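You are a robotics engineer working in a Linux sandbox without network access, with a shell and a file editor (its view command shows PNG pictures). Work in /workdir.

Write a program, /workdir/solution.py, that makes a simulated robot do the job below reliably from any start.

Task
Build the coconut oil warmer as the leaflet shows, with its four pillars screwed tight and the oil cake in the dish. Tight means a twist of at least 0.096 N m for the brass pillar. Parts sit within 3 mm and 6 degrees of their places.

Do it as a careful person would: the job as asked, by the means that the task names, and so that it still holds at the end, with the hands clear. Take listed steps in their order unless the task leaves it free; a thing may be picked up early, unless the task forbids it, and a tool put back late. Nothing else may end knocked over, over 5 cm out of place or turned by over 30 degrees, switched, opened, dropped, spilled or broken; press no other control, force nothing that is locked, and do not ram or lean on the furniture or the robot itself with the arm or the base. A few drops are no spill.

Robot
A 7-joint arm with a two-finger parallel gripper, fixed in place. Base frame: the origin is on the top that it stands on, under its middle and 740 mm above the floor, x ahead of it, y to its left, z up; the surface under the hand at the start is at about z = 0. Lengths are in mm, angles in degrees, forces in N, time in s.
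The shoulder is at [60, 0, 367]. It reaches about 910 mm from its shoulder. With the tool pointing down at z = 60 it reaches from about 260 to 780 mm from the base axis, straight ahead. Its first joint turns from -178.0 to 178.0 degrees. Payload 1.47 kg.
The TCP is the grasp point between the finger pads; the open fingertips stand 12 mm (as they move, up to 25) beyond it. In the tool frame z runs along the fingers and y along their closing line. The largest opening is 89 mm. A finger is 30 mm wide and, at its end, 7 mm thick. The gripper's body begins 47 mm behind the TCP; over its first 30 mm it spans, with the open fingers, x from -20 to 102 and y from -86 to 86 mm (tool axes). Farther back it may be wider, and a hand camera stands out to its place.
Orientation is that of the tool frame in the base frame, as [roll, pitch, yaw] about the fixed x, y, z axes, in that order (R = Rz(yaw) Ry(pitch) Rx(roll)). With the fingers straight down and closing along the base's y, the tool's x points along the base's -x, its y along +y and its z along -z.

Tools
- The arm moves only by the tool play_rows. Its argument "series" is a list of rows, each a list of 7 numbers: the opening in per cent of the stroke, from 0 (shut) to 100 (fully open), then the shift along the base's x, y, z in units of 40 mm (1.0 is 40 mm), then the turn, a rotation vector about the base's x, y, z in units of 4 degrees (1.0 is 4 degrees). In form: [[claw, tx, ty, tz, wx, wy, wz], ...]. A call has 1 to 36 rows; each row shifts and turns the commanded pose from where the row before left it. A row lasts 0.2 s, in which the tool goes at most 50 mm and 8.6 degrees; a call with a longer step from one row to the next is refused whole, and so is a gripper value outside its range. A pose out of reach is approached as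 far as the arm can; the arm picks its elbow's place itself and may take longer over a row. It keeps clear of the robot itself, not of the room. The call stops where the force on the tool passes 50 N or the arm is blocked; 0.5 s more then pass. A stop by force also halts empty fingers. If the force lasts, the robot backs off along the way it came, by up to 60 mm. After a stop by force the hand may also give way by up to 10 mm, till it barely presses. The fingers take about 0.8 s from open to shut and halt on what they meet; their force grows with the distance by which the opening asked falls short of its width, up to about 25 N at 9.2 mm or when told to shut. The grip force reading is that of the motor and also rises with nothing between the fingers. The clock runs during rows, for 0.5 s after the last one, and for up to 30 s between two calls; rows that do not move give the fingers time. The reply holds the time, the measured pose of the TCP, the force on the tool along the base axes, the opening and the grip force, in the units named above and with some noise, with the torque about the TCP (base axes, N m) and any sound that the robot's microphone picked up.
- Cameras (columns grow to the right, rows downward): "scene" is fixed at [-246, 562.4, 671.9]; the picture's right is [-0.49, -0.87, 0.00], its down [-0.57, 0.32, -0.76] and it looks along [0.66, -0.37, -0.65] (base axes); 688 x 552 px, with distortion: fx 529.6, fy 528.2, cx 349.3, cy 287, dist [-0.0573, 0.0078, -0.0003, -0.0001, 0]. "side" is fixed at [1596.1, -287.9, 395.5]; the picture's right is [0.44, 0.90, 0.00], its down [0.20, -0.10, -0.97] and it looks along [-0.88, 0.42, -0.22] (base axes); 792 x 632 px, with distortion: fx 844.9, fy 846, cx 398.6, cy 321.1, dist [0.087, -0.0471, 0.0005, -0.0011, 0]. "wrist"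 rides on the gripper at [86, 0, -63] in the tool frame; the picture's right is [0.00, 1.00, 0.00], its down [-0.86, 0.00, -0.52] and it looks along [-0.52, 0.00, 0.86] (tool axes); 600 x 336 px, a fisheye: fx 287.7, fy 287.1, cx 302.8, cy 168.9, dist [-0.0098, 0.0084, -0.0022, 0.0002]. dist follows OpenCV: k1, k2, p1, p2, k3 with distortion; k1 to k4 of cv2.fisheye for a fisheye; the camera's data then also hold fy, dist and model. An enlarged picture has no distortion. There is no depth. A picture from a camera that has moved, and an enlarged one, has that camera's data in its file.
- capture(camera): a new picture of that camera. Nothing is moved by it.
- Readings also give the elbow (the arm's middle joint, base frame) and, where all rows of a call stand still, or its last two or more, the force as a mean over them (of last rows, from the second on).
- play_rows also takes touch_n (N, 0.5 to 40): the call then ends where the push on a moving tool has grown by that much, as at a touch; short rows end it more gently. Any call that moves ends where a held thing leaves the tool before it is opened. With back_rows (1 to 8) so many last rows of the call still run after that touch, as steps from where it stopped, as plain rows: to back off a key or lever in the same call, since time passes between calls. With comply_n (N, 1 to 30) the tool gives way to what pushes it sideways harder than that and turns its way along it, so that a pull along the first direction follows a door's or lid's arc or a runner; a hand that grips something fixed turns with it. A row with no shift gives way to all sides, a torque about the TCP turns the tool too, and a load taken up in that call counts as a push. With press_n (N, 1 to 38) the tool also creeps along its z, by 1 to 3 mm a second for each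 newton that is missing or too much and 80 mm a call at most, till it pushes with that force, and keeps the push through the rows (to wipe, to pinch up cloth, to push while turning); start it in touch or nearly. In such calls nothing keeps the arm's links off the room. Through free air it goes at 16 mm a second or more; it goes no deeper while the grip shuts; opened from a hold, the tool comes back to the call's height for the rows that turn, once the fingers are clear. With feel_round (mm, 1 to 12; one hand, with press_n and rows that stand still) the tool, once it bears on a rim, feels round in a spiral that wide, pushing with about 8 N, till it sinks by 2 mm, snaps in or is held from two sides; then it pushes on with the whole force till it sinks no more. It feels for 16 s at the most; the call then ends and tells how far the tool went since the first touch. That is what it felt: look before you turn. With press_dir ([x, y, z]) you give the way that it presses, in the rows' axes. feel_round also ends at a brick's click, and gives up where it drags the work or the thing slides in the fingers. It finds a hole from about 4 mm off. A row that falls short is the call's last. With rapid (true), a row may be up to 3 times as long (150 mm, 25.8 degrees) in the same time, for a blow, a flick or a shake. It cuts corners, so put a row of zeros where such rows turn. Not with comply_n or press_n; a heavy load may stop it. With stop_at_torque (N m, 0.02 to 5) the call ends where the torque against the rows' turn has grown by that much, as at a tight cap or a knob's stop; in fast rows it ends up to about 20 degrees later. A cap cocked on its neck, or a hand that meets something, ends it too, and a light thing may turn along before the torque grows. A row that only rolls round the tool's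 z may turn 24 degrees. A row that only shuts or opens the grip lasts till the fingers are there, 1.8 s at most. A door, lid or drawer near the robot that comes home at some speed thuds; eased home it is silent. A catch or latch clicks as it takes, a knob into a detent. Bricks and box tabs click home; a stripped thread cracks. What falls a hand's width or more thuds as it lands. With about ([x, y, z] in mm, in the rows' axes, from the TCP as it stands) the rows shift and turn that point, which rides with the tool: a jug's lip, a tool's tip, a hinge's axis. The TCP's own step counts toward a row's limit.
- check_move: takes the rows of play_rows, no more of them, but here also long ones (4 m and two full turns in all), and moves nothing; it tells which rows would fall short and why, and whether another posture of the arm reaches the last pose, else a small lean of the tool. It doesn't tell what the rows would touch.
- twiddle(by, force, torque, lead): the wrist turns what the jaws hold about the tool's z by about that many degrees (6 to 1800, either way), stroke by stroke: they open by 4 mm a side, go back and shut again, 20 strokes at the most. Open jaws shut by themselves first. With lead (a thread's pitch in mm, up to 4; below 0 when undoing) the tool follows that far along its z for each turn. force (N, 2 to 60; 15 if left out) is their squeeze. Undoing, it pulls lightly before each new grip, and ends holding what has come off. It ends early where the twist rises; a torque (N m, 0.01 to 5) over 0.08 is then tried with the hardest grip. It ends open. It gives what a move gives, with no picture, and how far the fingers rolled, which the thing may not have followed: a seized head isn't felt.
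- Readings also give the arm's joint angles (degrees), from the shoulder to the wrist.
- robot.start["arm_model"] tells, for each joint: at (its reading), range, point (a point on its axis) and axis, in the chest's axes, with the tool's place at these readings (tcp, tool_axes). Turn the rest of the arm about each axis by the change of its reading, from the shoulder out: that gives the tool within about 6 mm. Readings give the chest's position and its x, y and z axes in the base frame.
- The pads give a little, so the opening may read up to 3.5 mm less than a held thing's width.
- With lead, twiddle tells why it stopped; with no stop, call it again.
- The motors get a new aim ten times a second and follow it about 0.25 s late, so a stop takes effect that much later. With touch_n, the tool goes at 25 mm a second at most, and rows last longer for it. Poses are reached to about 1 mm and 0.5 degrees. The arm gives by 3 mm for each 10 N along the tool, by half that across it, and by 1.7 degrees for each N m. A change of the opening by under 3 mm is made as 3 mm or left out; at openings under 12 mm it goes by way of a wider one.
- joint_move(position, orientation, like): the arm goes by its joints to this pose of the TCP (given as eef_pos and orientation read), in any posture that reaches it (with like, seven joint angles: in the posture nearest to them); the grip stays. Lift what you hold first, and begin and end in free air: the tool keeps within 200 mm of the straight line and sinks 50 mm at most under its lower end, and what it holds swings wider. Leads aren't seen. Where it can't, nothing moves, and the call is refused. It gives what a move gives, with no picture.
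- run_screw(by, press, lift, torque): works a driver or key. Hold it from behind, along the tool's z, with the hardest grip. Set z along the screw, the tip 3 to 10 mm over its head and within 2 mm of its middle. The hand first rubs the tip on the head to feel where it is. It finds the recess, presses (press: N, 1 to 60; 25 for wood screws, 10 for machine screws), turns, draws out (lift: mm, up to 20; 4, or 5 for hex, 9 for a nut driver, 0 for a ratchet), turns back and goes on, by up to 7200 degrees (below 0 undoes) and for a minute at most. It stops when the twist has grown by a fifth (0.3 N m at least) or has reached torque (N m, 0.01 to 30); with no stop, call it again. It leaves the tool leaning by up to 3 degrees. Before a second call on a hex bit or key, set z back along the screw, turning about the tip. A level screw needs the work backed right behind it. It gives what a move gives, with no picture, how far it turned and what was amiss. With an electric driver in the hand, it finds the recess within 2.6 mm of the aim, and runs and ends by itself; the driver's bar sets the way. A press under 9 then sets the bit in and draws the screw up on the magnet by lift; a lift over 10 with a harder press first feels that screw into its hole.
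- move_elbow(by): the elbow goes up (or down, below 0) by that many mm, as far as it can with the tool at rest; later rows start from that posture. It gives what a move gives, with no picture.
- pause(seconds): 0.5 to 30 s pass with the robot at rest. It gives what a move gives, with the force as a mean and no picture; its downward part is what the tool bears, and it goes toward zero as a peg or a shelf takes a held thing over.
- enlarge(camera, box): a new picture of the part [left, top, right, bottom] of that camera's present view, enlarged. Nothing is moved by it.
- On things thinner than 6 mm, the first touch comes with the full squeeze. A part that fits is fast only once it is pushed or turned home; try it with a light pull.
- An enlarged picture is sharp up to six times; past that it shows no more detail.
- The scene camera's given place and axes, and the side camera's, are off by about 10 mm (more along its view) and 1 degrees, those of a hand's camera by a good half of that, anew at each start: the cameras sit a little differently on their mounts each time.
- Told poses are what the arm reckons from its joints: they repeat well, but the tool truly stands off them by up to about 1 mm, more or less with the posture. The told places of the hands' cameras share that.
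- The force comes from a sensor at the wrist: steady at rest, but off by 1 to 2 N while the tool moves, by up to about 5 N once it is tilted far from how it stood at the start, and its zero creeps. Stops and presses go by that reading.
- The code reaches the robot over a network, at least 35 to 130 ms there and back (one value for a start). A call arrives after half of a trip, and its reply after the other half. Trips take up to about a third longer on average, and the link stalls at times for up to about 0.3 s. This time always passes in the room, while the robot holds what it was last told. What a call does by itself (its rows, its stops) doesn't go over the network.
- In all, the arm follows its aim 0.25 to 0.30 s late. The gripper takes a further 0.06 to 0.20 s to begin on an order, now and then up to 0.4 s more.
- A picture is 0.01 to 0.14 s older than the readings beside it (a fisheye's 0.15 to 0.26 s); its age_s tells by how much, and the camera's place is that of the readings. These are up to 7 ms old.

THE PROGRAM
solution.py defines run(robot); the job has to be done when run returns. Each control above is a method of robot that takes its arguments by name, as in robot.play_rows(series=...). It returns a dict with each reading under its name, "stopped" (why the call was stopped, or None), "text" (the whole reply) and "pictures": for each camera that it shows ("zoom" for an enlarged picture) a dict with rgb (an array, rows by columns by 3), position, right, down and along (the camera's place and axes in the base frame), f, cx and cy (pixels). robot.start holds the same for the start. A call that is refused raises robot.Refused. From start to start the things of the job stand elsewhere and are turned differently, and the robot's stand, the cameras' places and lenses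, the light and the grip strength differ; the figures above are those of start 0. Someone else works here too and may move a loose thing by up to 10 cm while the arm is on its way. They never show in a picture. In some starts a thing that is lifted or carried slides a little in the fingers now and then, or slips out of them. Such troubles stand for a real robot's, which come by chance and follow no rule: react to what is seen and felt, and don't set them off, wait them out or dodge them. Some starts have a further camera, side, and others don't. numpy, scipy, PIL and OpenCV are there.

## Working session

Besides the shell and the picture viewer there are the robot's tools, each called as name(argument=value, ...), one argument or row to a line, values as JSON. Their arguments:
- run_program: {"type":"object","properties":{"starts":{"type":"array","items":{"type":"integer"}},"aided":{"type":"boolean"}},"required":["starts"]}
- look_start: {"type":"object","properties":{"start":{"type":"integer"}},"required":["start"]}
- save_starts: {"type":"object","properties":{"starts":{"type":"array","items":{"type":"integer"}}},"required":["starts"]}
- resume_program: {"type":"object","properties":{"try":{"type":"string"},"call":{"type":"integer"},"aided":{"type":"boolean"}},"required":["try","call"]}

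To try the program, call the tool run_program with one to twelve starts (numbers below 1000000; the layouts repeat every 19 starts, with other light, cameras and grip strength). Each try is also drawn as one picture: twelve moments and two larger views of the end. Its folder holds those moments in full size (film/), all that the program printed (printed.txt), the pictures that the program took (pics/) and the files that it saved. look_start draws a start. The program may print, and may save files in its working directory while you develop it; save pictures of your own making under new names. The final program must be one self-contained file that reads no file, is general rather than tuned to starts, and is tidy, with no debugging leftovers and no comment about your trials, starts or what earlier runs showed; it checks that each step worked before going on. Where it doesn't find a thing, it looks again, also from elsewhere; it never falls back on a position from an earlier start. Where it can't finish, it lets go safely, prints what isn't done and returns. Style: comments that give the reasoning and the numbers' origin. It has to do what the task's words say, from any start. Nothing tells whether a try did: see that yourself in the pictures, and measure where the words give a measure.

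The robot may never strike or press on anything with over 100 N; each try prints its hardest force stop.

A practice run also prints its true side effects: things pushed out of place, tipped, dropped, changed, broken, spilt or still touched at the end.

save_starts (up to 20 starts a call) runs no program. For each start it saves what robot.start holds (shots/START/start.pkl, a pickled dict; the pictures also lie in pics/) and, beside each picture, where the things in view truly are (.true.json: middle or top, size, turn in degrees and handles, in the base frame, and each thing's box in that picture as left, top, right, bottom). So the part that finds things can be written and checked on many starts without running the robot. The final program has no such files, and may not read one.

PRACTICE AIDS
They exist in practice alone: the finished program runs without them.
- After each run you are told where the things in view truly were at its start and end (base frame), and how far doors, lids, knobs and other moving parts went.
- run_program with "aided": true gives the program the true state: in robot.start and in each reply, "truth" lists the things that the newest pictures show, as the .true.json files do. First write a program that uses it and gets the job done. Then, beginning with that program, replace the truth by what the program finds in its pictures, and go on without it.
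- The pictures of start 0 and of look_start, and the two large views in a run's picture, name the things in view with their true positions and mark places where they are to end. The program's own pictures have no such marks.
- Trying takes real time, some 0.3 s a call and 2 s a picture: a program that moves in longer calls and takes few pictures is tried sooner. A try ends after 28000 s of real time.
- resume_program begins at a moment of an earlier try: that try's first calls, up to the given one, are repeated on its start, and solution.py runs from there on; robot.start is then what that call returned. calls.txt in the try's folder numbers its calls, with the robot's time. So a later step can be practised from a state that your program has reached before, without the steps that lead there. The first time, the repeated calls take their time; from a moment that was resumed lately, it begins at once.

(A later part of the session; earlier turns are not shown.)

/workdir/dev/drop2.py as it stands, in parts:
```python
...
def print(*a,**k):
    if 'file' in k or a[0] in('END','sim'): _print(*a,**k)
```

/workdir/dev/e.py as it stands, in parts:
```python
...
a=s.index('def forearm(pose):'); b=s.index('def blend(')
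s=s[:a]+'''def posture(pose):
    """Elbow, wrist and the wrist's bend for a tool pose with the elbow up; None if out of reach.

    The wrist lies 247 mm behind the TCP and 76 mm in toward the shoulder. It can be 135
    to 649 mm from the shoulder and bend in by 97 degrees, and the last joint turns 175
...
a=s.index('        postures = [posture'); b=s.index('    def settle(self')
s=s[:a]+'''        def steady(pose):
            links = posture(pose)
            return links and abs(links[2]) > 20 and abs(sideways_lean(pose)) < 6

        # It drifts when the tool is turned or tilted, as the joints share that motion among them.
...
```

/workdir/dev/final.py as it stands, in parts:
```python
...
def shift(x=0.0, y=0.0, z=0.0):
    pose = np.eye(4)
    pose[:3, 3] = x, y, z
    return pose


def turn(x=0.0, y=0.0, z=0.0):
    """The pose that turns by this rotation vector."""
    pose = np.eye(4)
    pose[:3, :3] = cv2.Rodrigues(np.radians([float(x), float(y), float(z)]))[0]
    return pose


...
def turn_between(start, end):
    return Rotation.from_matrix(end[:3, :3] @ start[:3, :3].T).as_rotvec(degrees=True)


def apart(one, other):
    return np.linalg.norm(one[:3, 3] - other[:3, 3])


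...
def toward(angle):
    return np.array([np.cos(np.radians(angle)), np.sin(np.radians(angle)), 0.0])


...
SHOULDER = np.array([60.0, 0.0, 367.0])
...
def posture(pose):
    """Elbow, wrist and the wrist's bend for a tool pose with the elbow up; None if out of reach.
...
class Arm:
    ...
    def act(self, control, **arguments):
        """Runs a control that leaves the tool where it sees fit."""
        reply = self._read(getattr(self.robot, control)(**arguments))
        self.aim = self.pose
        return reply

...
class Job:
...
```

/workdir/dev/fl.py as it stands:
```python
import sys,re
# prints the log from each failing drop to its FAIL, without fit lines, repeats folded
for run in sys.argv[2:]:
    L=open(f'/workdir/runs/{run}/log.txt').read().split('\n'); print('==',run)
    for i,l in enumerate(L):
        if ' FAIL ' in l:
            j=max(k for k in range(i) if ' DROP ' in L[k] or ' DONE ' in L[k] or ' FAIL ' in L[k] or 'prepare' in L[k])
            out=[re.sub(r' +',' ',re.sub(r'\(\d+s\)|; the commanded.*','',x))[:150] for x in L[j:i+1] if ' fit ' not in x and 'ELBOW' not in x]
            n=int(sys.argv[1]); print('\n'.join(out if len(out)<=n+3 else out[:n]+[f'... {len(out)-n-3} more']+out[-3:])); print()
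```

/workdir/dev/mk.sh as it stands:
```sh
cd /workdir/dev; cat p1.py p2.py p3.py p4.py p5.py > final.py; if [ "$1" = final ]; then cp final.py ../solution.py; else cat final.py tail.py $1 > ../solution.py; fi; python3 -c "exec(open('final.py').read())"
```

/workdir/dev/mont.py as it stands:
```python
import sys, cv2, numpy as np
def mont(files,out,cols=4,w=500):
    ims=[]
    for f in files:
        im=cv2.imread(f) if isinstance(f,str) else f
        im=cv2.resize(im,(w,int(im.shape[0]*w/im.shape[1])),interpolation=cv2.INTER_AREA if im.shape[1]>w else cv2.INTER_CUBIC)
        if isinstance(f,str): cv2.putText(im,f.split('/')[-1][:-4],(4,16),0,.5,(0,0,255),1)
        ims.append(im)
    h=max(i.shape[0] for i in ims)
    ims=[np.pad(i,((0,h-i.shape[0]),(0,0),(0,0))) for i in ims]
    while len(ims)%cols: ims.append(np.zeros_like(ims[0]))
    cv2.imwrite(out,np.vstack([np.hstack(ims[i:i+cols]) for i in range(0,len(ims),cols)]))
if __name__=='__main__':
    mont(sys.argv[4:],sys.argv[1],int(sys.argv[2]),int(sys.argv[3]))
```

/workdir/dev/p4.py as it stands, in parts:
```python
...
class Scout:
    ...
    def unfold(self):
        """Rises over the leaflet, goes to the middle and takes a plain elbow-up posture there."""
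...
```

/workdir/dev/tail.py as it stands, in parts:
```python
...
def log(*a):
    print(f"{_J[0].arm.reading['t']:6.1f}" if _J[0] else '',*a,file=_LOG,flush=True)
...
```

```bash
cd /workdir/dev; python3 fl.py 13 026_start0 026_start6 026_start13 026_start2 026_start9 026_start14 | cut -c1-135; python3 - <<'EOF'
import glob,cv2
from mont import mont
ims=[]
for s in (0,6,13,2,9,14):
    L=[int(l.split()[0]) for l in open(f'/workdir/runs/026_start{s}/calls.txt') if l[0].isdigit()]
    fs=sorted(glob.glob(f'/workdir/runs/026_start{s}/pics/*_scene.png'))[1:]
    for f in fs[:2 if s==9 else 1]:
        im=cv2.imread(f); cv2.putText(im,str(s),(10,50),0,1.6,(0,0,255),3); ims.append(im)
mont(ims,'/workdir/v/a.png',3,560)
EOF
```

```text
== 026_start0
1213.2 DROP plate 32.0 [557. 295. 129.] 0.0
1213.2 #648 try_travel TROUBLE a move was stopped: the held thing left the tool
1217.5 #650 recover [560. 27. 270. -27. -0. -0.] w0.0 g20.0 e15 
1221.3 #656 choose_grasp plate [563. 27. 33. -25. -0. -0.] open 57.6 theta 0 out [ 0. 0. 45.] 
1226.0 #660 pick plate [563. 27. 113. -24. 0. -0.] w58.0 g0.2 e22 
1230.2 #666 choose_grasp plate [563. 27. 33. -25. -0. -0.] open 57.6 theta 0 out [ 0. 0. 45.] 
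1234.9 #670 pick plate [563. 27. 112. -24. 0. 0.] w58.0 g0.1 e20 
1239.1 #676 choose_grasp plate [563. 27. 33. -25. -0. -0.] open 57.6 theta 0 out [ 0. 0. 45.] 
1243.8 #680 pick plate [564. 27. 113. -25. 0. 0.] w58.0 g0.1 e20 
1248.0 #686 choose_grasp plate [563. 27. 33. -24. -0. -0.] open 57.6 theta 0 out [ 0. 0. 45.] 
1252.7 #690 pick plate [563. 27. 113. -24. 0. -0.] w58.0 g0.0 e21 
1256.9 #696 choose_grasp plate [563. 27. 33. -24. -0. -0.] open 57.6 theta 0 out [ 0. 0. 45.] 
1261.5 #700 pick plate [564. 27. 113. -25. 0. 0.] w58.0 g0.0 e20 
... 54 more
1503.6 #976 choose_grasp plate [563. 27. 33. -25. -0. -0.] open 57.6 theta 0 out [ 0. 0. 45.] 
1508.3 #980 pick plate [562. 27. 112. -25. 0. 0.] w58.0 g0.1 e31 
1508.3 FAIL plate it keeps coming out wrong

== 026_start6
1074.2 DROP plate 32.0 [631. -79. 130.] 0.0
1074.2 #540 try_travel TROUBLE a move was stopped: the held thing left the tool
1078.7 #542 recover [559. -11. 270. -24. -0. -0.] w0.0 g17.6 e2 
1082.7 #548 choose_grasp plate [607. -9. 33. 64. -0. -0.] open 57.6 theta 0 out [ 0. 0. 45.] 
1093.1 #555 pick plate [607. -9. 113. 64. 0. 0.] w58.0 g0.1 e2 
1103.0 #580 spot_fallen plate FOUND [629.49 -71.27 15.65] lean 0 
1103.0 #581 choose_grasp plate [608. -9. 33. 63. -0. -0.] open 57.6 theta 0 out [ 0. 0. 45.] 
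1124.8 #588 pick plate [608. -9. 113. 63. 0. -0.] w58.0 g0.0 e3 
1136.1 #597 choose_grasp plate [607. -9. 33. 63. 0. -0.] open 57.6 theta 0 out [ 0. 0. 45.] 
1146.6 #604 pick plate [607. -9. 113. 63. -0. -0.] w58.0 g0.0 e7 
1156.4 #613 choose_grasp plate [607. -9. 33. 63. -0. -0.] open 57.6 theta 0 out [ 0. 0. 45.] 
1166.9 #620 pick plate [607. -9. 112. 63. -0. -0.] w58.0 g0.2 e6 
1176.7 #629 choose_grasp plate [607. -9. 33. 63. -0. -0.] open 57.6 theta 0 out [ 0. 0. 45.] 
... 67 more
1936.5 #1525 choose_grasp plate [607. -9. 33. 63. 0. -0.] open 57.6 theta 0 out [ 0. 0. 45.] 
1946.8 #1532 pick plate [607. -9. 113. 63. -0. -0.] w58.0 g0.1 e34 
1946.8 FAIL plate it keeps coming out wrong

== 026_start13
1201.3 DROP dish 32.0 [449. 239. 140.] 0.0
1201.3 #707 try_travel TROUBLE a move was stopped: the held thing left the tool
1205.7 #709 recover [457. 32. 304. -0. 0. 0.] w0.0 g22.8 e-1 
1209.1 #725 spot_fallen dish FOUND [565.08 188.07 28.9 ] lean 90 
1209.1 #726 choose_grasp dish [539. 20. 45. -41. -44. 14.] open 74 theta 45 out [ 0. 0. 45.] 
1229.2 #735 pick dish [569. 15. 101. -36. -44. 14.] w74.0 g0.0 e-46 
1229.2 #736 choose_grasp dish [539. 20. 44. -67. 42. 27.] open 74 theta 45 out [ 0. 0. 45.] 
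1244.2 #748 pick dish [489. 23. 98. -71. 42. 27.] w74.0 g0.1 e154 
1244.2 #749 choose_grasp dish [539. 20. 45. -40. -44. 14.] open 74 theta 45 out [ 0. 0. 45.] 
1259.1 #761 pick dish [570. 15. 101. -35. -44. 14.] w74.0 g0.0 e-50 
1259.1 #762 choose_grasp dish [539. 20. 44. -66. 42. 27.] open 74 theta 45 out [ 0. 0. 45.] 
1273.8 #774 pick dish [487. 23. 97. -70. 42. 28.] w74.0 g0.0 e146 
1273.8 #775 choose_grasp dish [539. 20. 45. -40. -44. 14.] open 74 theta 45 out [ 0. 0. 45.] 
... 55 more
1660.5 #1120 choose_grasp dish [539. 20. 44. -67. 42. 27.] open 74 theta 45 out [ 0. 0. 45.] 
1675.5 #1132 pick dish [488. 23. 98. -70. 42. 27.] w74.0 g0.0 e152 
1675.5 FAIL dish it keeps coming out wrong

== 026_start2
 110.2 DROP pillar 32.0 [739. 244. 122.] 0.0
 110.2 #82 try_travel TROUBLE a move was stopped: the held thing left the tool
 114.6 #84 recover [713. 20. 311. -1. 5. 0.] w0.0 g20.9 e0 
 118.2 #97 spot_fallen pillar FOUND [700.44 227.88 31. ] lean 90 
 118.2 #97 choose_grasp pillar NONE 
 118.2 #97 pick TROUBLE the hand has no way to the pillar
 133.2 #98 recover [590. 20. 399. -0. 31. 0.] w88.4 g0.0 e0 
 135.3 #111 spot_fallen pillar FOUND [700.34 227.9 31. ] lean 90 
 135.3 #111 choose_grasp pillar NONE 
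 135.3 #111 pick TROUBLE the hand has no way to the pillar
 150.2 #112 recover [582. 20. 400. 0. 31. -0.] w88.4 g0.0 e-1 
 152.4 #125 spot_fallen pillar FOUND [700.36 227.64 31. ] lean 90 
 152.4 #125 choose_grasp pillar NONE 
... 11 more
 205.2 #167 choose_grasp pillar NONE 
 205.2 #167 pick TROUBLE the hand has no way to the pillar
 205.2 FAIL pillar the hand has no way to the pillar

== 026_start9
 92.3 DROP pillar 32.0 [381. 326. 104.] 0.0
 92.3 #68 try_travel TROUBLE a move was stopped: the held thing left the tool
 96.6 #70 recover [459. 45. 293. -1. -1. 0.] w0.0 g19.6 e-2 
 100.0 #96 spot_fallen pillar FOUND [465.4 380.13 79.1 ] lean 180 
 100.0 #97 choose_grasp pillar [549. 43. 98. -3. 50. -0.] open 34 theta 130 out [ 0. 0. 45.] 
 118.4 #103 pick pillar [488. 44. 150. -4. 50. 0.] w34.3 g0.0 e-36 
 125.3 #124 spot_fallen pillar FOUND [468.8 380.33 79.1 ] lean 180 
 125.3 #125 choose_grasp pillar [552. 43. 98. -3. 50. -0.] open 34 theta 130 out [ 0. 0. 45.] 
 140.0 #130 pick pillar [491. 43. 150. -3. 50. -0.] w34.3 g0.0 e43 
 146.2 #139 spot_fallen pillar FOUND [468.79 380.02 79.1 ] lean 180 
 146.2 #140 choose_grasp pillar [552. 43. 98. -3. 50. -0.] open 34 theta 130 out [ 0. 0. 45.] 
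 154.2 #145 pick pillar [490. 43. 150. -3. 50. 0.] w34.0 g0.1 e49 
 160.3 #181 spot_fallen pillar FOUND [469.32 380.05 79.1 ] lean 180 
... 87 more
 817.7 #1426 choose_grasp pillar [552. 43. 98. -3. 50. -0.] open 34 theta 130 out [ 0. 0. 45.] 
 830.6 #1431 pick pillar [491. 43. 150. -3. 50. -0.] w34.3 g0.0 e27 
 830.6 FAIL pillar it keeps coming out wrong

1047.3 DROP pillar 32.0 [454. 168. 81.] 0.0
1047.3 #1537 try_travel TROUBLE a move was stopped: the held thing left the tool
1051.7 #1539 recover [426. 23. 270. 21. 1. 0.] w0.0 g18.8 e-7 
1055.1 #1567 spot_fallen pillar FOUND [407.16 343.37 43.21] lean 69 
1055.1 #1568 choose_grasp pillar [487. 44. 63. 57. -24. 1.] open 34 theta 45 out [ 0. 0. 45.] 
1077.2 #1577 pick pillar [505. 47. 136. 54. -24. 1.] w34.3 g0.1 e39 
1077.2 #1578 choose_grasp pillar [484. 44. 58. 57. 11. 1.] open 34 theta 100 out [ 0. 0. 45.] 
1085.0 #1585 pick pillar [476. 42. 137. 59. 11. 1.] w34.3 g0.0 e-12 
1085.0 #1586 choose_grasp pillar [487. 44. 61. 57. -26. 1.] open 34 theta 45 out [ 0. 0. 45.] 
1093.0 #1593 pick pillar [507. 48. 134. 54. -26. 0.] w34.3 g0.0 e41 
1093.0 #1594 choose_grasp pillar [484. 44. 58. 57. 11. 1.] open 34 theta 100 out [ 0. 0. 45.] 
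1115.9 #1612 pick pillar [484. 44. 100. 57. 9. 1.] w17.7 g25.2 e-11 
1115.9 #1612 choose_seating pillar NONE 
... 26 more
1134.2 #1622 choose_seating pillar NONE 
1134.2 #1622 advance TROUBLE there is no way to put the pillar down
1134.2 FAIL pillar there is no way to put the pillar down

== 026_start14
 656.3 DROP pillar 32.0 [656. 241. 155.] 0.0
 656.3 #294 try_travel TROUBLE a move was stopped: the held thing left the tool
 657.9 #295 recover [643. 22. 263. 2. -0. -0.] w0.0 g22.0 e27 
 661.5 #322 spot_fallen pillar FOUND [760.78 206.27 28.57] lean 61 
 661.5 #323 choose_grasp pillar [754. 16. 35. -19. 16. 1.] open 34 theta 45 out [ 0. 0. 45.] 
 679.1 #328 pick pillar [732. 16. 112. -19. 16. 1.] w34.3 g0.0 e42 
 679.1 #329 choose_grasp pillar [718. 17. 53. -20. 2. 1.] open 34 theta 120 out [ 0. 0. 45.] 
 696.9 #343 pick pillar [718. 17. 98. -20. 2. 1.] w17.7 g28.0 e16 
 696.9 #343 choose_seating pillar NONE 
 696.9 #343 choose_seating pillar NONE 
 696.9 #343 choose_seating pillar NONE 
 696.9 #343 advance TROUBLE there is no way to put the pillar down
 700.6 #345 recover [718. 17. 123. -20. 2. 1.] w17.7 g27.8 e16 
... 22 more
 714.8 #353 choose_seating pillar NONE 
 714.8 #353 advance TROUBLE there is no way to put the pillar down
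 714.8 FAIL pillar there is no way to put the pillar down

 714.8 FAIL pillar there is no way to put the pillar down
 718.4 #356 recover [718. 17. 249. -20. 2. 1.] w17.7 g27.4 e8 
 718.4 #356 choose_seating pillar NONE 
 718.4 #356 choose_seating pillar NONE 
 726.4 #358 play_rows {'touch_n': 4} eef_pos: [748.4, 207.1, 53.4] | wrist_force: [-0.5, 1.0, -1.8] | width: 17.7 | stopped in row 5: T
 732.0 #360 let_go [714. 17. 133. -20. 2. 1.] w27.3 g0.0 e16 
 732.0 #362 choose_grasp cup [502. 54. 30. -4. -0. -0.] open 59.4 theta 0 out [ 0. 0. 45.] 
 741.3 #369 play_rows {'touch_n': 6} eef_pos: [354.4, 407.7, 39.2] | wrist_force: [-0.3, 0.6, -0.1] | width: 27.3 | stopped in row 17: 
 745.5 #369 pick TROUBLE the fingers met something on their way down
 748.8 #371 recover [502. 54. 64. -4. -0. 0.] w27.3 g0.1 e-5 
 748.8 #372 choose_grasp cup [502. 54. 30. 26. -0. -0.] open 59.4 theta 0 out [ 0. 0. 45.] 
 753.7 #378 play_rows {'touch_n': 6} eef_pos: [355.2, 407.4, 39.1] | wrist_force: [-0.8, 1.1, -0.2] | width: 27.3 | stopped in row 17: 
 757.8 #378 pick TROUBLE the fingers met something on their way down
... 18 more
 836.0 #429 play_rows {'touch_n': 6} eef_pos: [357.9, 412.4, 39.4] | wrist_force: [-0.3, 0.5, 0.0] | width: 27.3 | stopped in row 16: T
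 839.9 #429 pick TROUBLE the fingers met something on their way down
 839.9 FAIL cup the fingers met something on their way down
```

View /workdir/v/a.png

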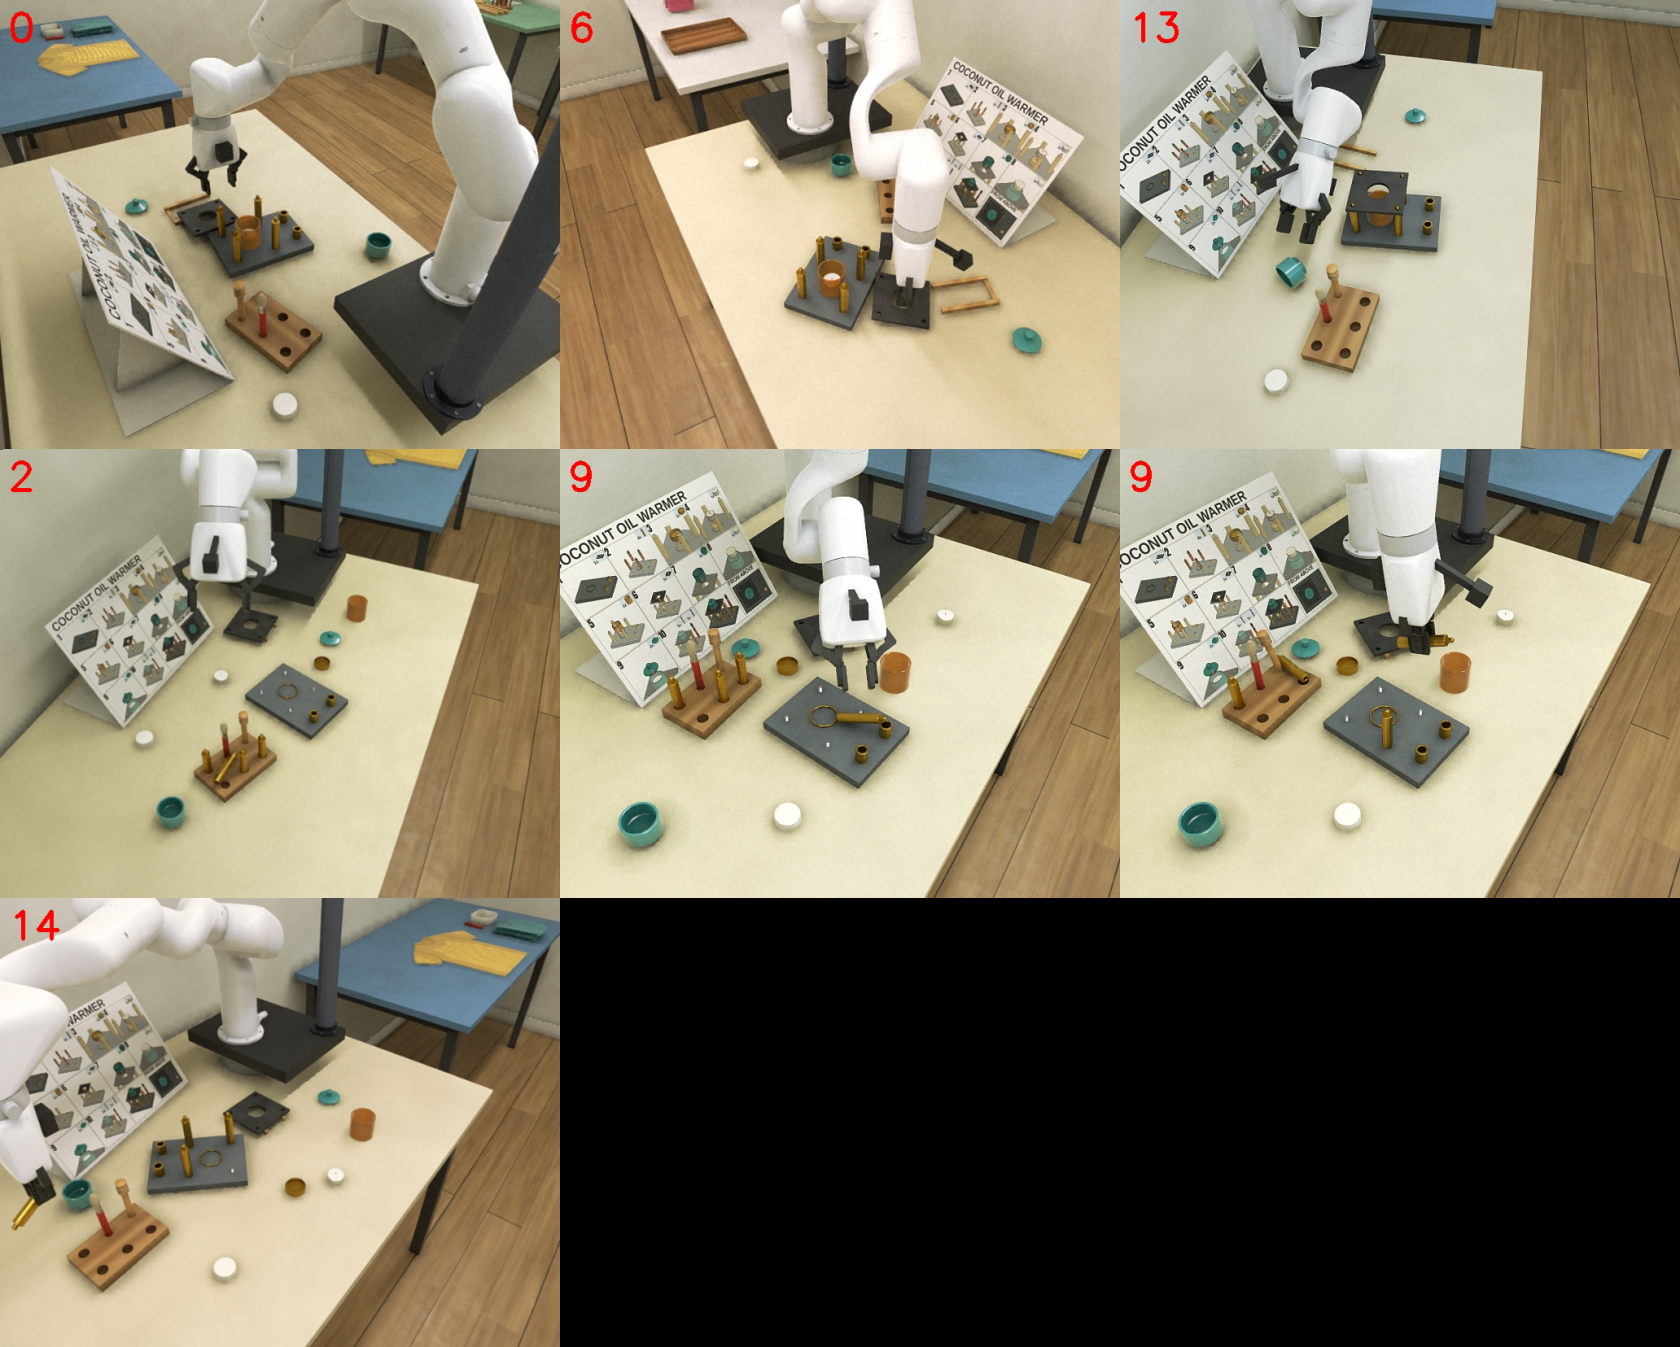

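```bash
cd /workdir/dev; cat > x.py <<'EOF'

def _b(s):
    s.scout.unfold(); a=s.arm; az=s.scout.middle
    def P(r,az,z,yaw,out,side): return shift(*SHOULDER*[1,1,0]+r*toward(az)+[0,0,z])@turn(z=az)@turn(x=side,y=-out)@turn(z=yaw)@turn(x=180)
    def jm(*p):
        g=P(*p); j=a.reading['joint angles']; t=a.reading['t']
        try: r=a.act('joint_move',position=(g[:3,3]-a.offset).tolist(),orientation=Rotation.from_matrix(g[:3,:3]).as_euler('xyz',True).tolist(),like=[p[1],j[1],0,j[3],0,j[5],-p[3]])
        except s.robot.Refused as e: print(p[2:],'REFUSED',str(e)[:100]); return
        L=posture(g)
        print(p[0],*p[2:],'t %.1f'%(r['t']-t),np.round(np.array(r['joint angles'])-[p[1],0,0,0,0,0,0]).astype(int),'e %.0f'%((r['elbow']-SHOULDER)@toward(p[1]+90)),'err %.1f %.1f'%(apart(a.pose,g),np.linalg.norm(turn_between(a.pose,g))),L and round(L[2]),r['stopped'] or '')
        return r
    r=jm(450,az,250,0,0,0); log(r['text'])
    for out in (20,35,50): jm(450,az,250,0,out,0)
    for yaw in (80,158): jm(450,az,250,yaw,45,0)
    for out,side in ((45,15),(35,15),(25,15),(10,15),(0,0),(20,25),(35,25),(45,25),(35,35),(20,45),(0,45),(0,20),(0,0)): jm(450,az,250,-30,out,side)
    for out,side in ((0,0),(20,10),(40,20),(48,10),(0,0)): jm(640,az,230,30,out,side)
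    jm(500,az,230,30,0,0); jm(490,az,230,30,0,0)
Job.build=_b
EOF
sh mk.sh x.py
```

```text
(no output)
```

run_program(
  starts=[3],
  aided=true,
)

```text
start 3: the program ran to its end; ended at 62 s after 29 calls; force stops 0; side effects: none; picture: runs/027_start3/film.png
truly, at the start (base frame, mm): slate base middle [422.0, 105.0, 23.0], turned -173.0 degrees; candle cup middle [443.0, 367.0, 7.0], turned 109.0 degrees; tealight middle [221.0, 248.0, 9.0], turned -178.0 degrees; glass chimney middle [296.0, 322.0, 28.0], turned 160.0 degrees; top plate middle [210.0, 136.0, 16.0], turned -172.0 degrees; teal dish middle [688.0, 119.0, 21.0], turned 81.0 degrees; coconut oil cake middle [831.0, 177.0, 9.0], turned -130.0 degrees; teal lid middle [192.0, -4.0, 15.0], turned -151.0 degrees; round brush middle [595.0, 265.0, 69.0], turned -161.0 degrees; oil dipper middle [542.0, 247.0, 63.0], turned -161.0 degrees; brass pillar middle [630.0, 337.0, 50.0], turned -161.0 degrees; brass pillar middle [577.0, 318.0, 50.0], turned -161.0 degrees; brass pillar middle [524.0, 300.0, 50.0], turned -161.0 degrees; brass pillar middle [648.0, 284.0, 50.0], turned -161.0 degrees; plate rest middle [210.0, 136.0, 6.0], turned -172.0 degrees; leaflet middle [492.0, -167.0, 133.0], turned 168.0 degrees
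truly, at the end (base frame, mm): slate base middle [422.0, 105.0, 23.0], turned -173.0 degrees; candle cup middle [443.0, 367.0, 7.0], turned 109.0 degrees; tealight middle [221.0, 248.0, 9.0], turned -178.0 degrees; glass chimney middle [296.0, 322.0, 28.0], turned 160.0 degrees; top plate middle [210.0, 136.0, 16.0], turned -172.0 degrees; teal dish middle [688.0, 119.0, 21.0], turned 81.0 degrees; coconut oil cake middle [831.0, 177.0, 9.0], turned -130.0 degrees; teal lid middle [192.0, -4.0, 15.0], turned -151.0 degrees; round brush middle [595.0, 265.0, 69.0], turned -161.0 degrees; oil dipper middle [542.0, 247.0, 63.0], turned -161.0 degrees; brass pillar middle [630.0, 337.0, 50.0], turned -161.0 degrees; brass pillar middle [577.0, 318.0, 50.0], turned -161.0 degrees; brass pillar middle [524.0, 300.0, 50.0], turned -161.0 degrees; brass pillar middle [648.0, 284.0, 50.0], turned -161.0 degrees; parts block middle [586.0, 292.0, 11.0], turned -161.0 degrees; plate rest middle [210.0, 136.0, 6.0], turned -172.0 degrees
450 250 0 0 0 t 1.3 [  0   2   0 128   0  50   0] e -0 err 0.5 0.2 50 
450 250 0 20 0 t 1.5 [ -1  -8   0 147   1  21  -1] e 0 err 0.5 0.2 21 
450 250 0 35 0 t 1.3 [  1  -9   0 158   2  -5  -2] e 0 err 0.2 0.2 -4 
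450 250 0 50 0 t 1.5 [  3  -1  -4 166   0 -35   0] e -1 err 0.5 0.1 -35 
450 250 80 45 0 t 2.4 [ -2  -5   2 164  -1 -24 -79] e 0 err 0.6 0.2 -24 
450 250 158 45 0 t 2.4 [ -13   -5   12  164   -3  -24 -155] e 5 err 0.4 0.1 -24 
450 250 -30 45 15 t 5.3 [-36   3  13 155 -62 -33  74] e -30 err 0.5 0.2 -26 
450 250 -30 35 15 t 3.4 [ 58 -16 -55 153  54   1 -24] e -69 err 0.5 0.2 None 
450 250 -30 25 15 t 1.6 [ 23  -9 -25 148  39  19  -7] e -19 err 0.5 0.1 None 
450 250 -30 10 15 t 1.2 [ 19  -3 -24 136  23  40   8] e -10 err 0.3 0.2 34 
450 250 -30 0 0 t 1.3 [ 20   2 -21 128   1  50  29] e 3 err 0.3 0.3 50 
450 250 -30 20 25 t 1.8 [ 34  -6 -42 142  45  34 -15] e -25 err 0.6 0.2 None 
450 250 -30 35 25 t 1.4 [ 63 -21 -66 151  60  10 -35] e -99 err 0.6 0.4 None 
450 250 -30 45 25 t 3.6 [-35  11   6 149 -75 -42  84] e -56 err 0.6 0.1 -30 
450 250 -30 35 35 t 4.4 [ 14  -5 -27 146  80  38 -50] e -18 err 0.5 0.2 None 
450 250 -30 20 45 t 2.4 [-61   5  42 136  60  55 -32] e -40 err 0.6 0.2 None 
450 250 -30 0 45 t 1.3 [-37  14  18 121  41  69 -12] e -57 err 0.8 0.3 None 
450 250 -30 0 20 t 1.4 [-28   4  20 126  23  55   8] e -18 err 0.3 0.1 47 
450 250 -30 0 0 t 1.3 [ -4   2   4 128   0  50  30] e -1 err 0.5 0.2 50 
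640 230 30 0 0 t 2.0 [ -1  39   1  78  -1  63 -30] e -2 err 0.5 0.2 63 
640 230 30 20 10 t 1.5 [  9  28 -13 104  30  33 -54] e 18 err 0.6 0.2 28 
640 230 30 40 20 t 2.1 [-47  35  50 119  27  -1 -69] e -116 err 0.6 0.2 None 
640 230 30 48 10 t 1.8 [-28  30  24 125 -18 -19 -23] e -71 err 0.9 0.2 -21 
640 230 30 0 0 t 2.5 [  0  39   0  78   0  63 -30] e 0 err 0.3 0.2 63 
500 230 30 0 0 t 1.6 [ -1  12   1 118   0  49 -30] e -1 err 0.5 0.2 49 
490 230 30 0 0 t 0.9 [ -1  11   1 121   0  48 -30] e -0 err 0.6 0.1 49 
sim 62.2 real 53 elbow [  0 999   0   0]
```

```bash
cd /workdir/runs; for s in 0 12 16 13; do echo == $s; python3 - <<EOF
import re
L=open('026_start$s/log.txt').read().split('\n')
i=next(i for i,l in enumerate(L) if 'ELBOW' in l and abs(float(re.findall(r'-?\d+',l.split('[')[1])[4]))>100)
print('\n'.join([re.sub(' +',' ',l)[:130] for l in L[max(0,i-22):i+6] if ' fit ' not in l][-13:]))
EOF
done
```

```text
== 0
 486.4 #247 try_travel NO WAY [396. 49. 95. 110. 44. 14.] [417. 44. 153. 154. -45. 1.] (30s)
 486.4 #247 advance TROUBLE there is no clear way for the arm
 509.4 #249 recover [397. 49. 120. 110. 44. 14.] w17.6 g24.9 e22 (28s)
 509.4 #250 choose_seating pillar [417. 44. 73. 154. -45. 1.] fall 0 (1s)
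 509.4 #250 try_travel NO WAY [397. 49. 119. 111. 44. 14.] [417. 44. 153. 154. -45. 1.] (25s)
 509.4 #250 advance TROUBLE there is no clear way for the arm
 531.8 #252 recover [397. 49. 145. 111. 44. 14.] w17.6 g25.1 e20 (27s)
 531.8 #253 choose_seating pillar [417. 44. 73. 154. -45. 1.] fall 0 (1s)
 541.9 #259 ELBOW play_rows -2 [ 80. -1. -33. 153. -71. 19. -79.] [333. 285. 164.]
 543.8 #260 ELBOW play_rows 10 [ 79. 3. -32. 148. -114. 18. -43.] [356. 308. 170.]
 545.6 #261 ELBOW play_rows 21 [ 79. 6. -31. 150. -125. 24. -27.] [363. 287. 153.]
 547.2 #262 ELBOW pause 21 [ 79. 6. -31. 150. -125. 24. -27.] [363. 287. 153.]
 548.2 #265 ELBOW play_rows 22 [ 79. 6. -30. 150. -127. 25. -25.] [364. 288. 153.]
== 12
 345.9 #188 choose_seating pillar NONE (0s)
 345.9 #188 choose_seating pillar NONE (0s)
 345.9 #189 choose_seating pillar [ 670. 4. 27. -150. 0. 2.] fall 1 RELAY (1s)
 359.1 #199 lower pillar True off [ 0.08 -0.03 1.35] lean 90.2 F [0.0, 0.2, -1.9] (9s)
 364.8 #204 choose_grasp pillar [663. 3. 29. 30. 50. 0.] open 34 theta 40 out [ 0. 0. 45.] (1s)
 387.1 #216 ELBOW play_rows -86 [-23. 46. 22. 106. -30. -1. 1.] [729. 29. 125.]
 390.3 #218 ELBOW play_rows -153 [-40. 57. 41. 104. -26. 4. -32.] [730. 28. 112.]
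 392.3 #219 ELBOW move_elbow -75 [-20. 47. 26. 101. 49. 8. -90.] [730. 28. 113.]
 394.2 #220 ELBOW play_rows -209 [ -53. 74. 67. 104. 55. -11. -130.] [732. 28. 121.]
 396.2 #221 ELBOW move_elbow -105 [ -28. 50. 30. 99. 104. 20. -149.] [732. 29. 122.]
 398.0 #222 ELBOW play_rows -99 [ -29. 46. 28. 108. 111. 17. -156.] [670. 5. 80.]
 399.8 #223 ELBOW move_elbow -37 [ -10. 42. 5. 110. 114. 29. -147.] [669. 5. 80.]
 401.1 #224 ELBOW pause -37 [ -10. 42. 5. 110. 114. 29. -147.] [669. 5. 80.]
== 16
 304.5 #182 choose_grasp pillar [504. 17. 93. 3. 50. -0.] open 34 theta 130 out [ 0. 0. 45.] (1s)
 320.3 #188 pick pillar [443. 16. 145. 3. 50. 0.] w33.8 g0.0 e51 (9s)
 326.1 #203 spot_fallen pillar FOUND [512.58 144.6 47.18] lean 66 (26s)
 326.1 #204 choose_grasp pillar [477. 18. 67. -13. 26. -0.] open 34 theta 40 out [40. 0. 20.] (1s)
 334.4 #207 ELBOW play_rows -35 [ -6. 13. 18. 142. -93. 7. 97.] [481. 143. 139.]
 336.7 #208 ELBOW pause -35 [ -6. 13. 18. 142. -92. 7. 97.] [481. 143. 139.]
 337.8 #211 ELBOW play_rows -35 [ -6. 13. 17. 142. -91. 7. 95.] [482. 143. 139.]
 339.2 #212 ELBOW play_rows -67 [ -7. 31. 19. 129. -114. 12. 115.] [515. 144. 67.]
 343.1 #213 ELBOW play_rows -66 [ -7. 32. 19. 129. -114. 12. 114.] [515. 145. 67.]
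 344.0 #214 ELBOW play_rows -66 [ -7. 32. 19. 129. -114. 12. 114.] [515. 145. 67.]
 345.2 #215 ELBOW pause -66 [ -7. 32. 19. 129. -114. 12. 114.] [515. 145. 67.]
 346.3 #216 ELBOW play_rows -61 [ -6. 32. 16. 125. -98. 9. 98.] [552. 146. 84.]
 348.6 #217 ELBOW play_rows -58 [ -6. 31. 16. 124. -97. 10. 97.] [561. 142. 90.]
== 13
1607.6 #1064 ELBOW move_elbow 86 [ 59. 25. -22. 138. 52. -16. 27.] [539. 191. 154.]
1621.3 #1074 pick dish [570. 15. 101. -35. -44. 14.] w74.0 g0.0 e-62 (15s)
1621.3 #1075 choose_grasp dish [533. 21. 45. -42. -44. 14.] open 74 theta 45 out [ 0. 0. 45.] (0s)
1625.5 #1081 pick dish [562. 16. 101. -37. -44. 14.] w74.0 g0.1 e-61 (6s)
1625.5 #1082 choose_grasp dish [538. 20. 45. -41. -44. 14.] open 74 theta 45 out [ 0. 0. 45.] (0s)
1629.0 #1088 pick dish [567. 15. 101. -37. -44. 14.] w74.0 g0.0 e-62 (5s)
1629.0 #1089 choose_grasp dish [533. 21. 45. -42. -44. 14.] open 74 theta 45 out [ 0. 0. 45.] (0s)
1632.4 #1095 pick dish [564. 16. 101. -37. -44. 14.] w74.0 g0.0 e-61 (5s)
1632.4 #1096 choose_grasp dish [534. 20. 44. -76. 42. 27.] open 74 theta 45 out [ 0. 0. 45.] (1s)
1640.5 #1102 ELBOW play_rows 13 [ 34. 14. -12. 138. -108. 14. 171.] [495. 183. 148.]
1642.4 #1103 ELBOW play_rows -46 [ 1. 31. 35. 135. -112. 53. 175.] [505. 200. 98.]
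1644.2 #1104 ELBOW pause -46 [ 1. 31. 35. 135. -112. 53. 175.] [505. 200. 98.]
1645.3 #1106 pick dish [488. 24. 98. -80. 42. 27.] w74.0 g0.0 e-46 (14s)
```

```bash
cd /workdir/dev; grep -a 'fit dish' ../runs/026_start13/log.txt | sed -n '3,14p' | cut -c1-140; grep -a 'fit plate' ../runs/026_start0/log.txt | sed -n '3,9p' | cut -c1-140; python3 sh.py 026_start13 3 520 $(grep -a 'fit dish' ../runs/026_start13/log.txt | awk '$1>1208 && $1<1250 && $5>0.8 {print substr($2,2)}' | head -6)
```

```text
1182.4    #693 fit dish 1.00 d [0.2 0.2 0. ] rot [0. 0. 0.] at [572.8 199.2   0. ] 
1194.2    #701 fit dish HELD 0.97 d [-0.24  0.04 -0.34] rot [-0.05 -0.28 -0.  ] at [572.2 198.2  45.7] 
1209.1    #715 fit dish 0.34 d [-89.53  94.89   0.  ] rot [0. 0. 0.] at [358.6 333.5   0. ] 
1209.1    #720 fit dish 0.65 d [-3.78 -1.47  0.  ] rot [0.   0.   7.88] at [547.2 198.8  28.9] lean 90
1209.1    #725 fit dish 0.57 d [ 9.95 -5.87  4.16] rot [-18.82  -0.47  -0.  ] at [587.8 175.8  38.7] lean 127
1229.2    #734 fit dish 0.69 d [-0.83  2.1   0.  ] rot [ 0.    0.   -1.95] at [546.4 200.9  28.9] lean 90
1229.2    #735 fit dish 0.73 d [ 9.25 -4.13  0.  ] rot [ 0.   -0.    1.96] at [592.2 173.2  28.9] lean 90
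1244.2    #747 fit dish 0.60 d [ 0.93 -0.66  0.  ] rot [-0.    0.   -0.91] at [593.1 172.5  28.9] lean 90
1244.2    #748 fit dish 0.88 d [-8.8   5.71  0.  ] rot [ 0.   -0.   -0.93] at [547.  199.2  28.9] lean 90
1259.1    #760 fit dish 0.66 d [-0.67  2.05  0.  ] rot [-0.    0.   -3.33] at [546.3 201.2  28.9] lean 90
1259.1    #761 fit dish 0.76 d [ 8.99 -4.42  0.  ] rot [ 0.   -0.    1.97] at [592.1 173.9  28.9] lean 90
1273.8    #773 fit dish 0.56 d [ 0.73 -2.11  0.  ] rot [ 0.    0.   -2.76] at [592.8 171.8  28.9] lean 90
1205.9    #642 fit plate HELD 0.96 d [-0.06  0.43 -0.53] rot [ 0.13 -0.08 -0.38] at [630.2 302.2  56.9] 
1221.3    #655 fit plate 0.87 d [-0.31 -1.36  0.  ] rot [ 0.    0.   -3.52] at [559.7 293.6  12. ] 
1230.2    #665 fit plate 0.86 d [ 0.17 -1.6   0.  ] rot [ 0.    0.   -3.56] at [560.2 293.4  12. ] 
1239.1    #675 fit plate 0.85 d [ 0.07 -1.18  0.  ] rot [ 0.    0.   -3.54] at [560.1 293.8  12. ] 
1248.0    #685 fit plate 0.85 d [-0.06 -1.55  0.  ] rot [ 0.   0.  -3.5] at [559.9 293.4  12. ] 
1256.9    #695 fit plate 0.87 d [ 0.06 -1.31  0.  ] rot [ 0.   0.  -3.5] at [560.1 293.7  12. ] 
1265.7    #705 fit plate 0.87 d [-0.16 -1.41  0.  ] rot [ 0.    0.   -3.54] at [559.8 293.6  12. ] 
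```

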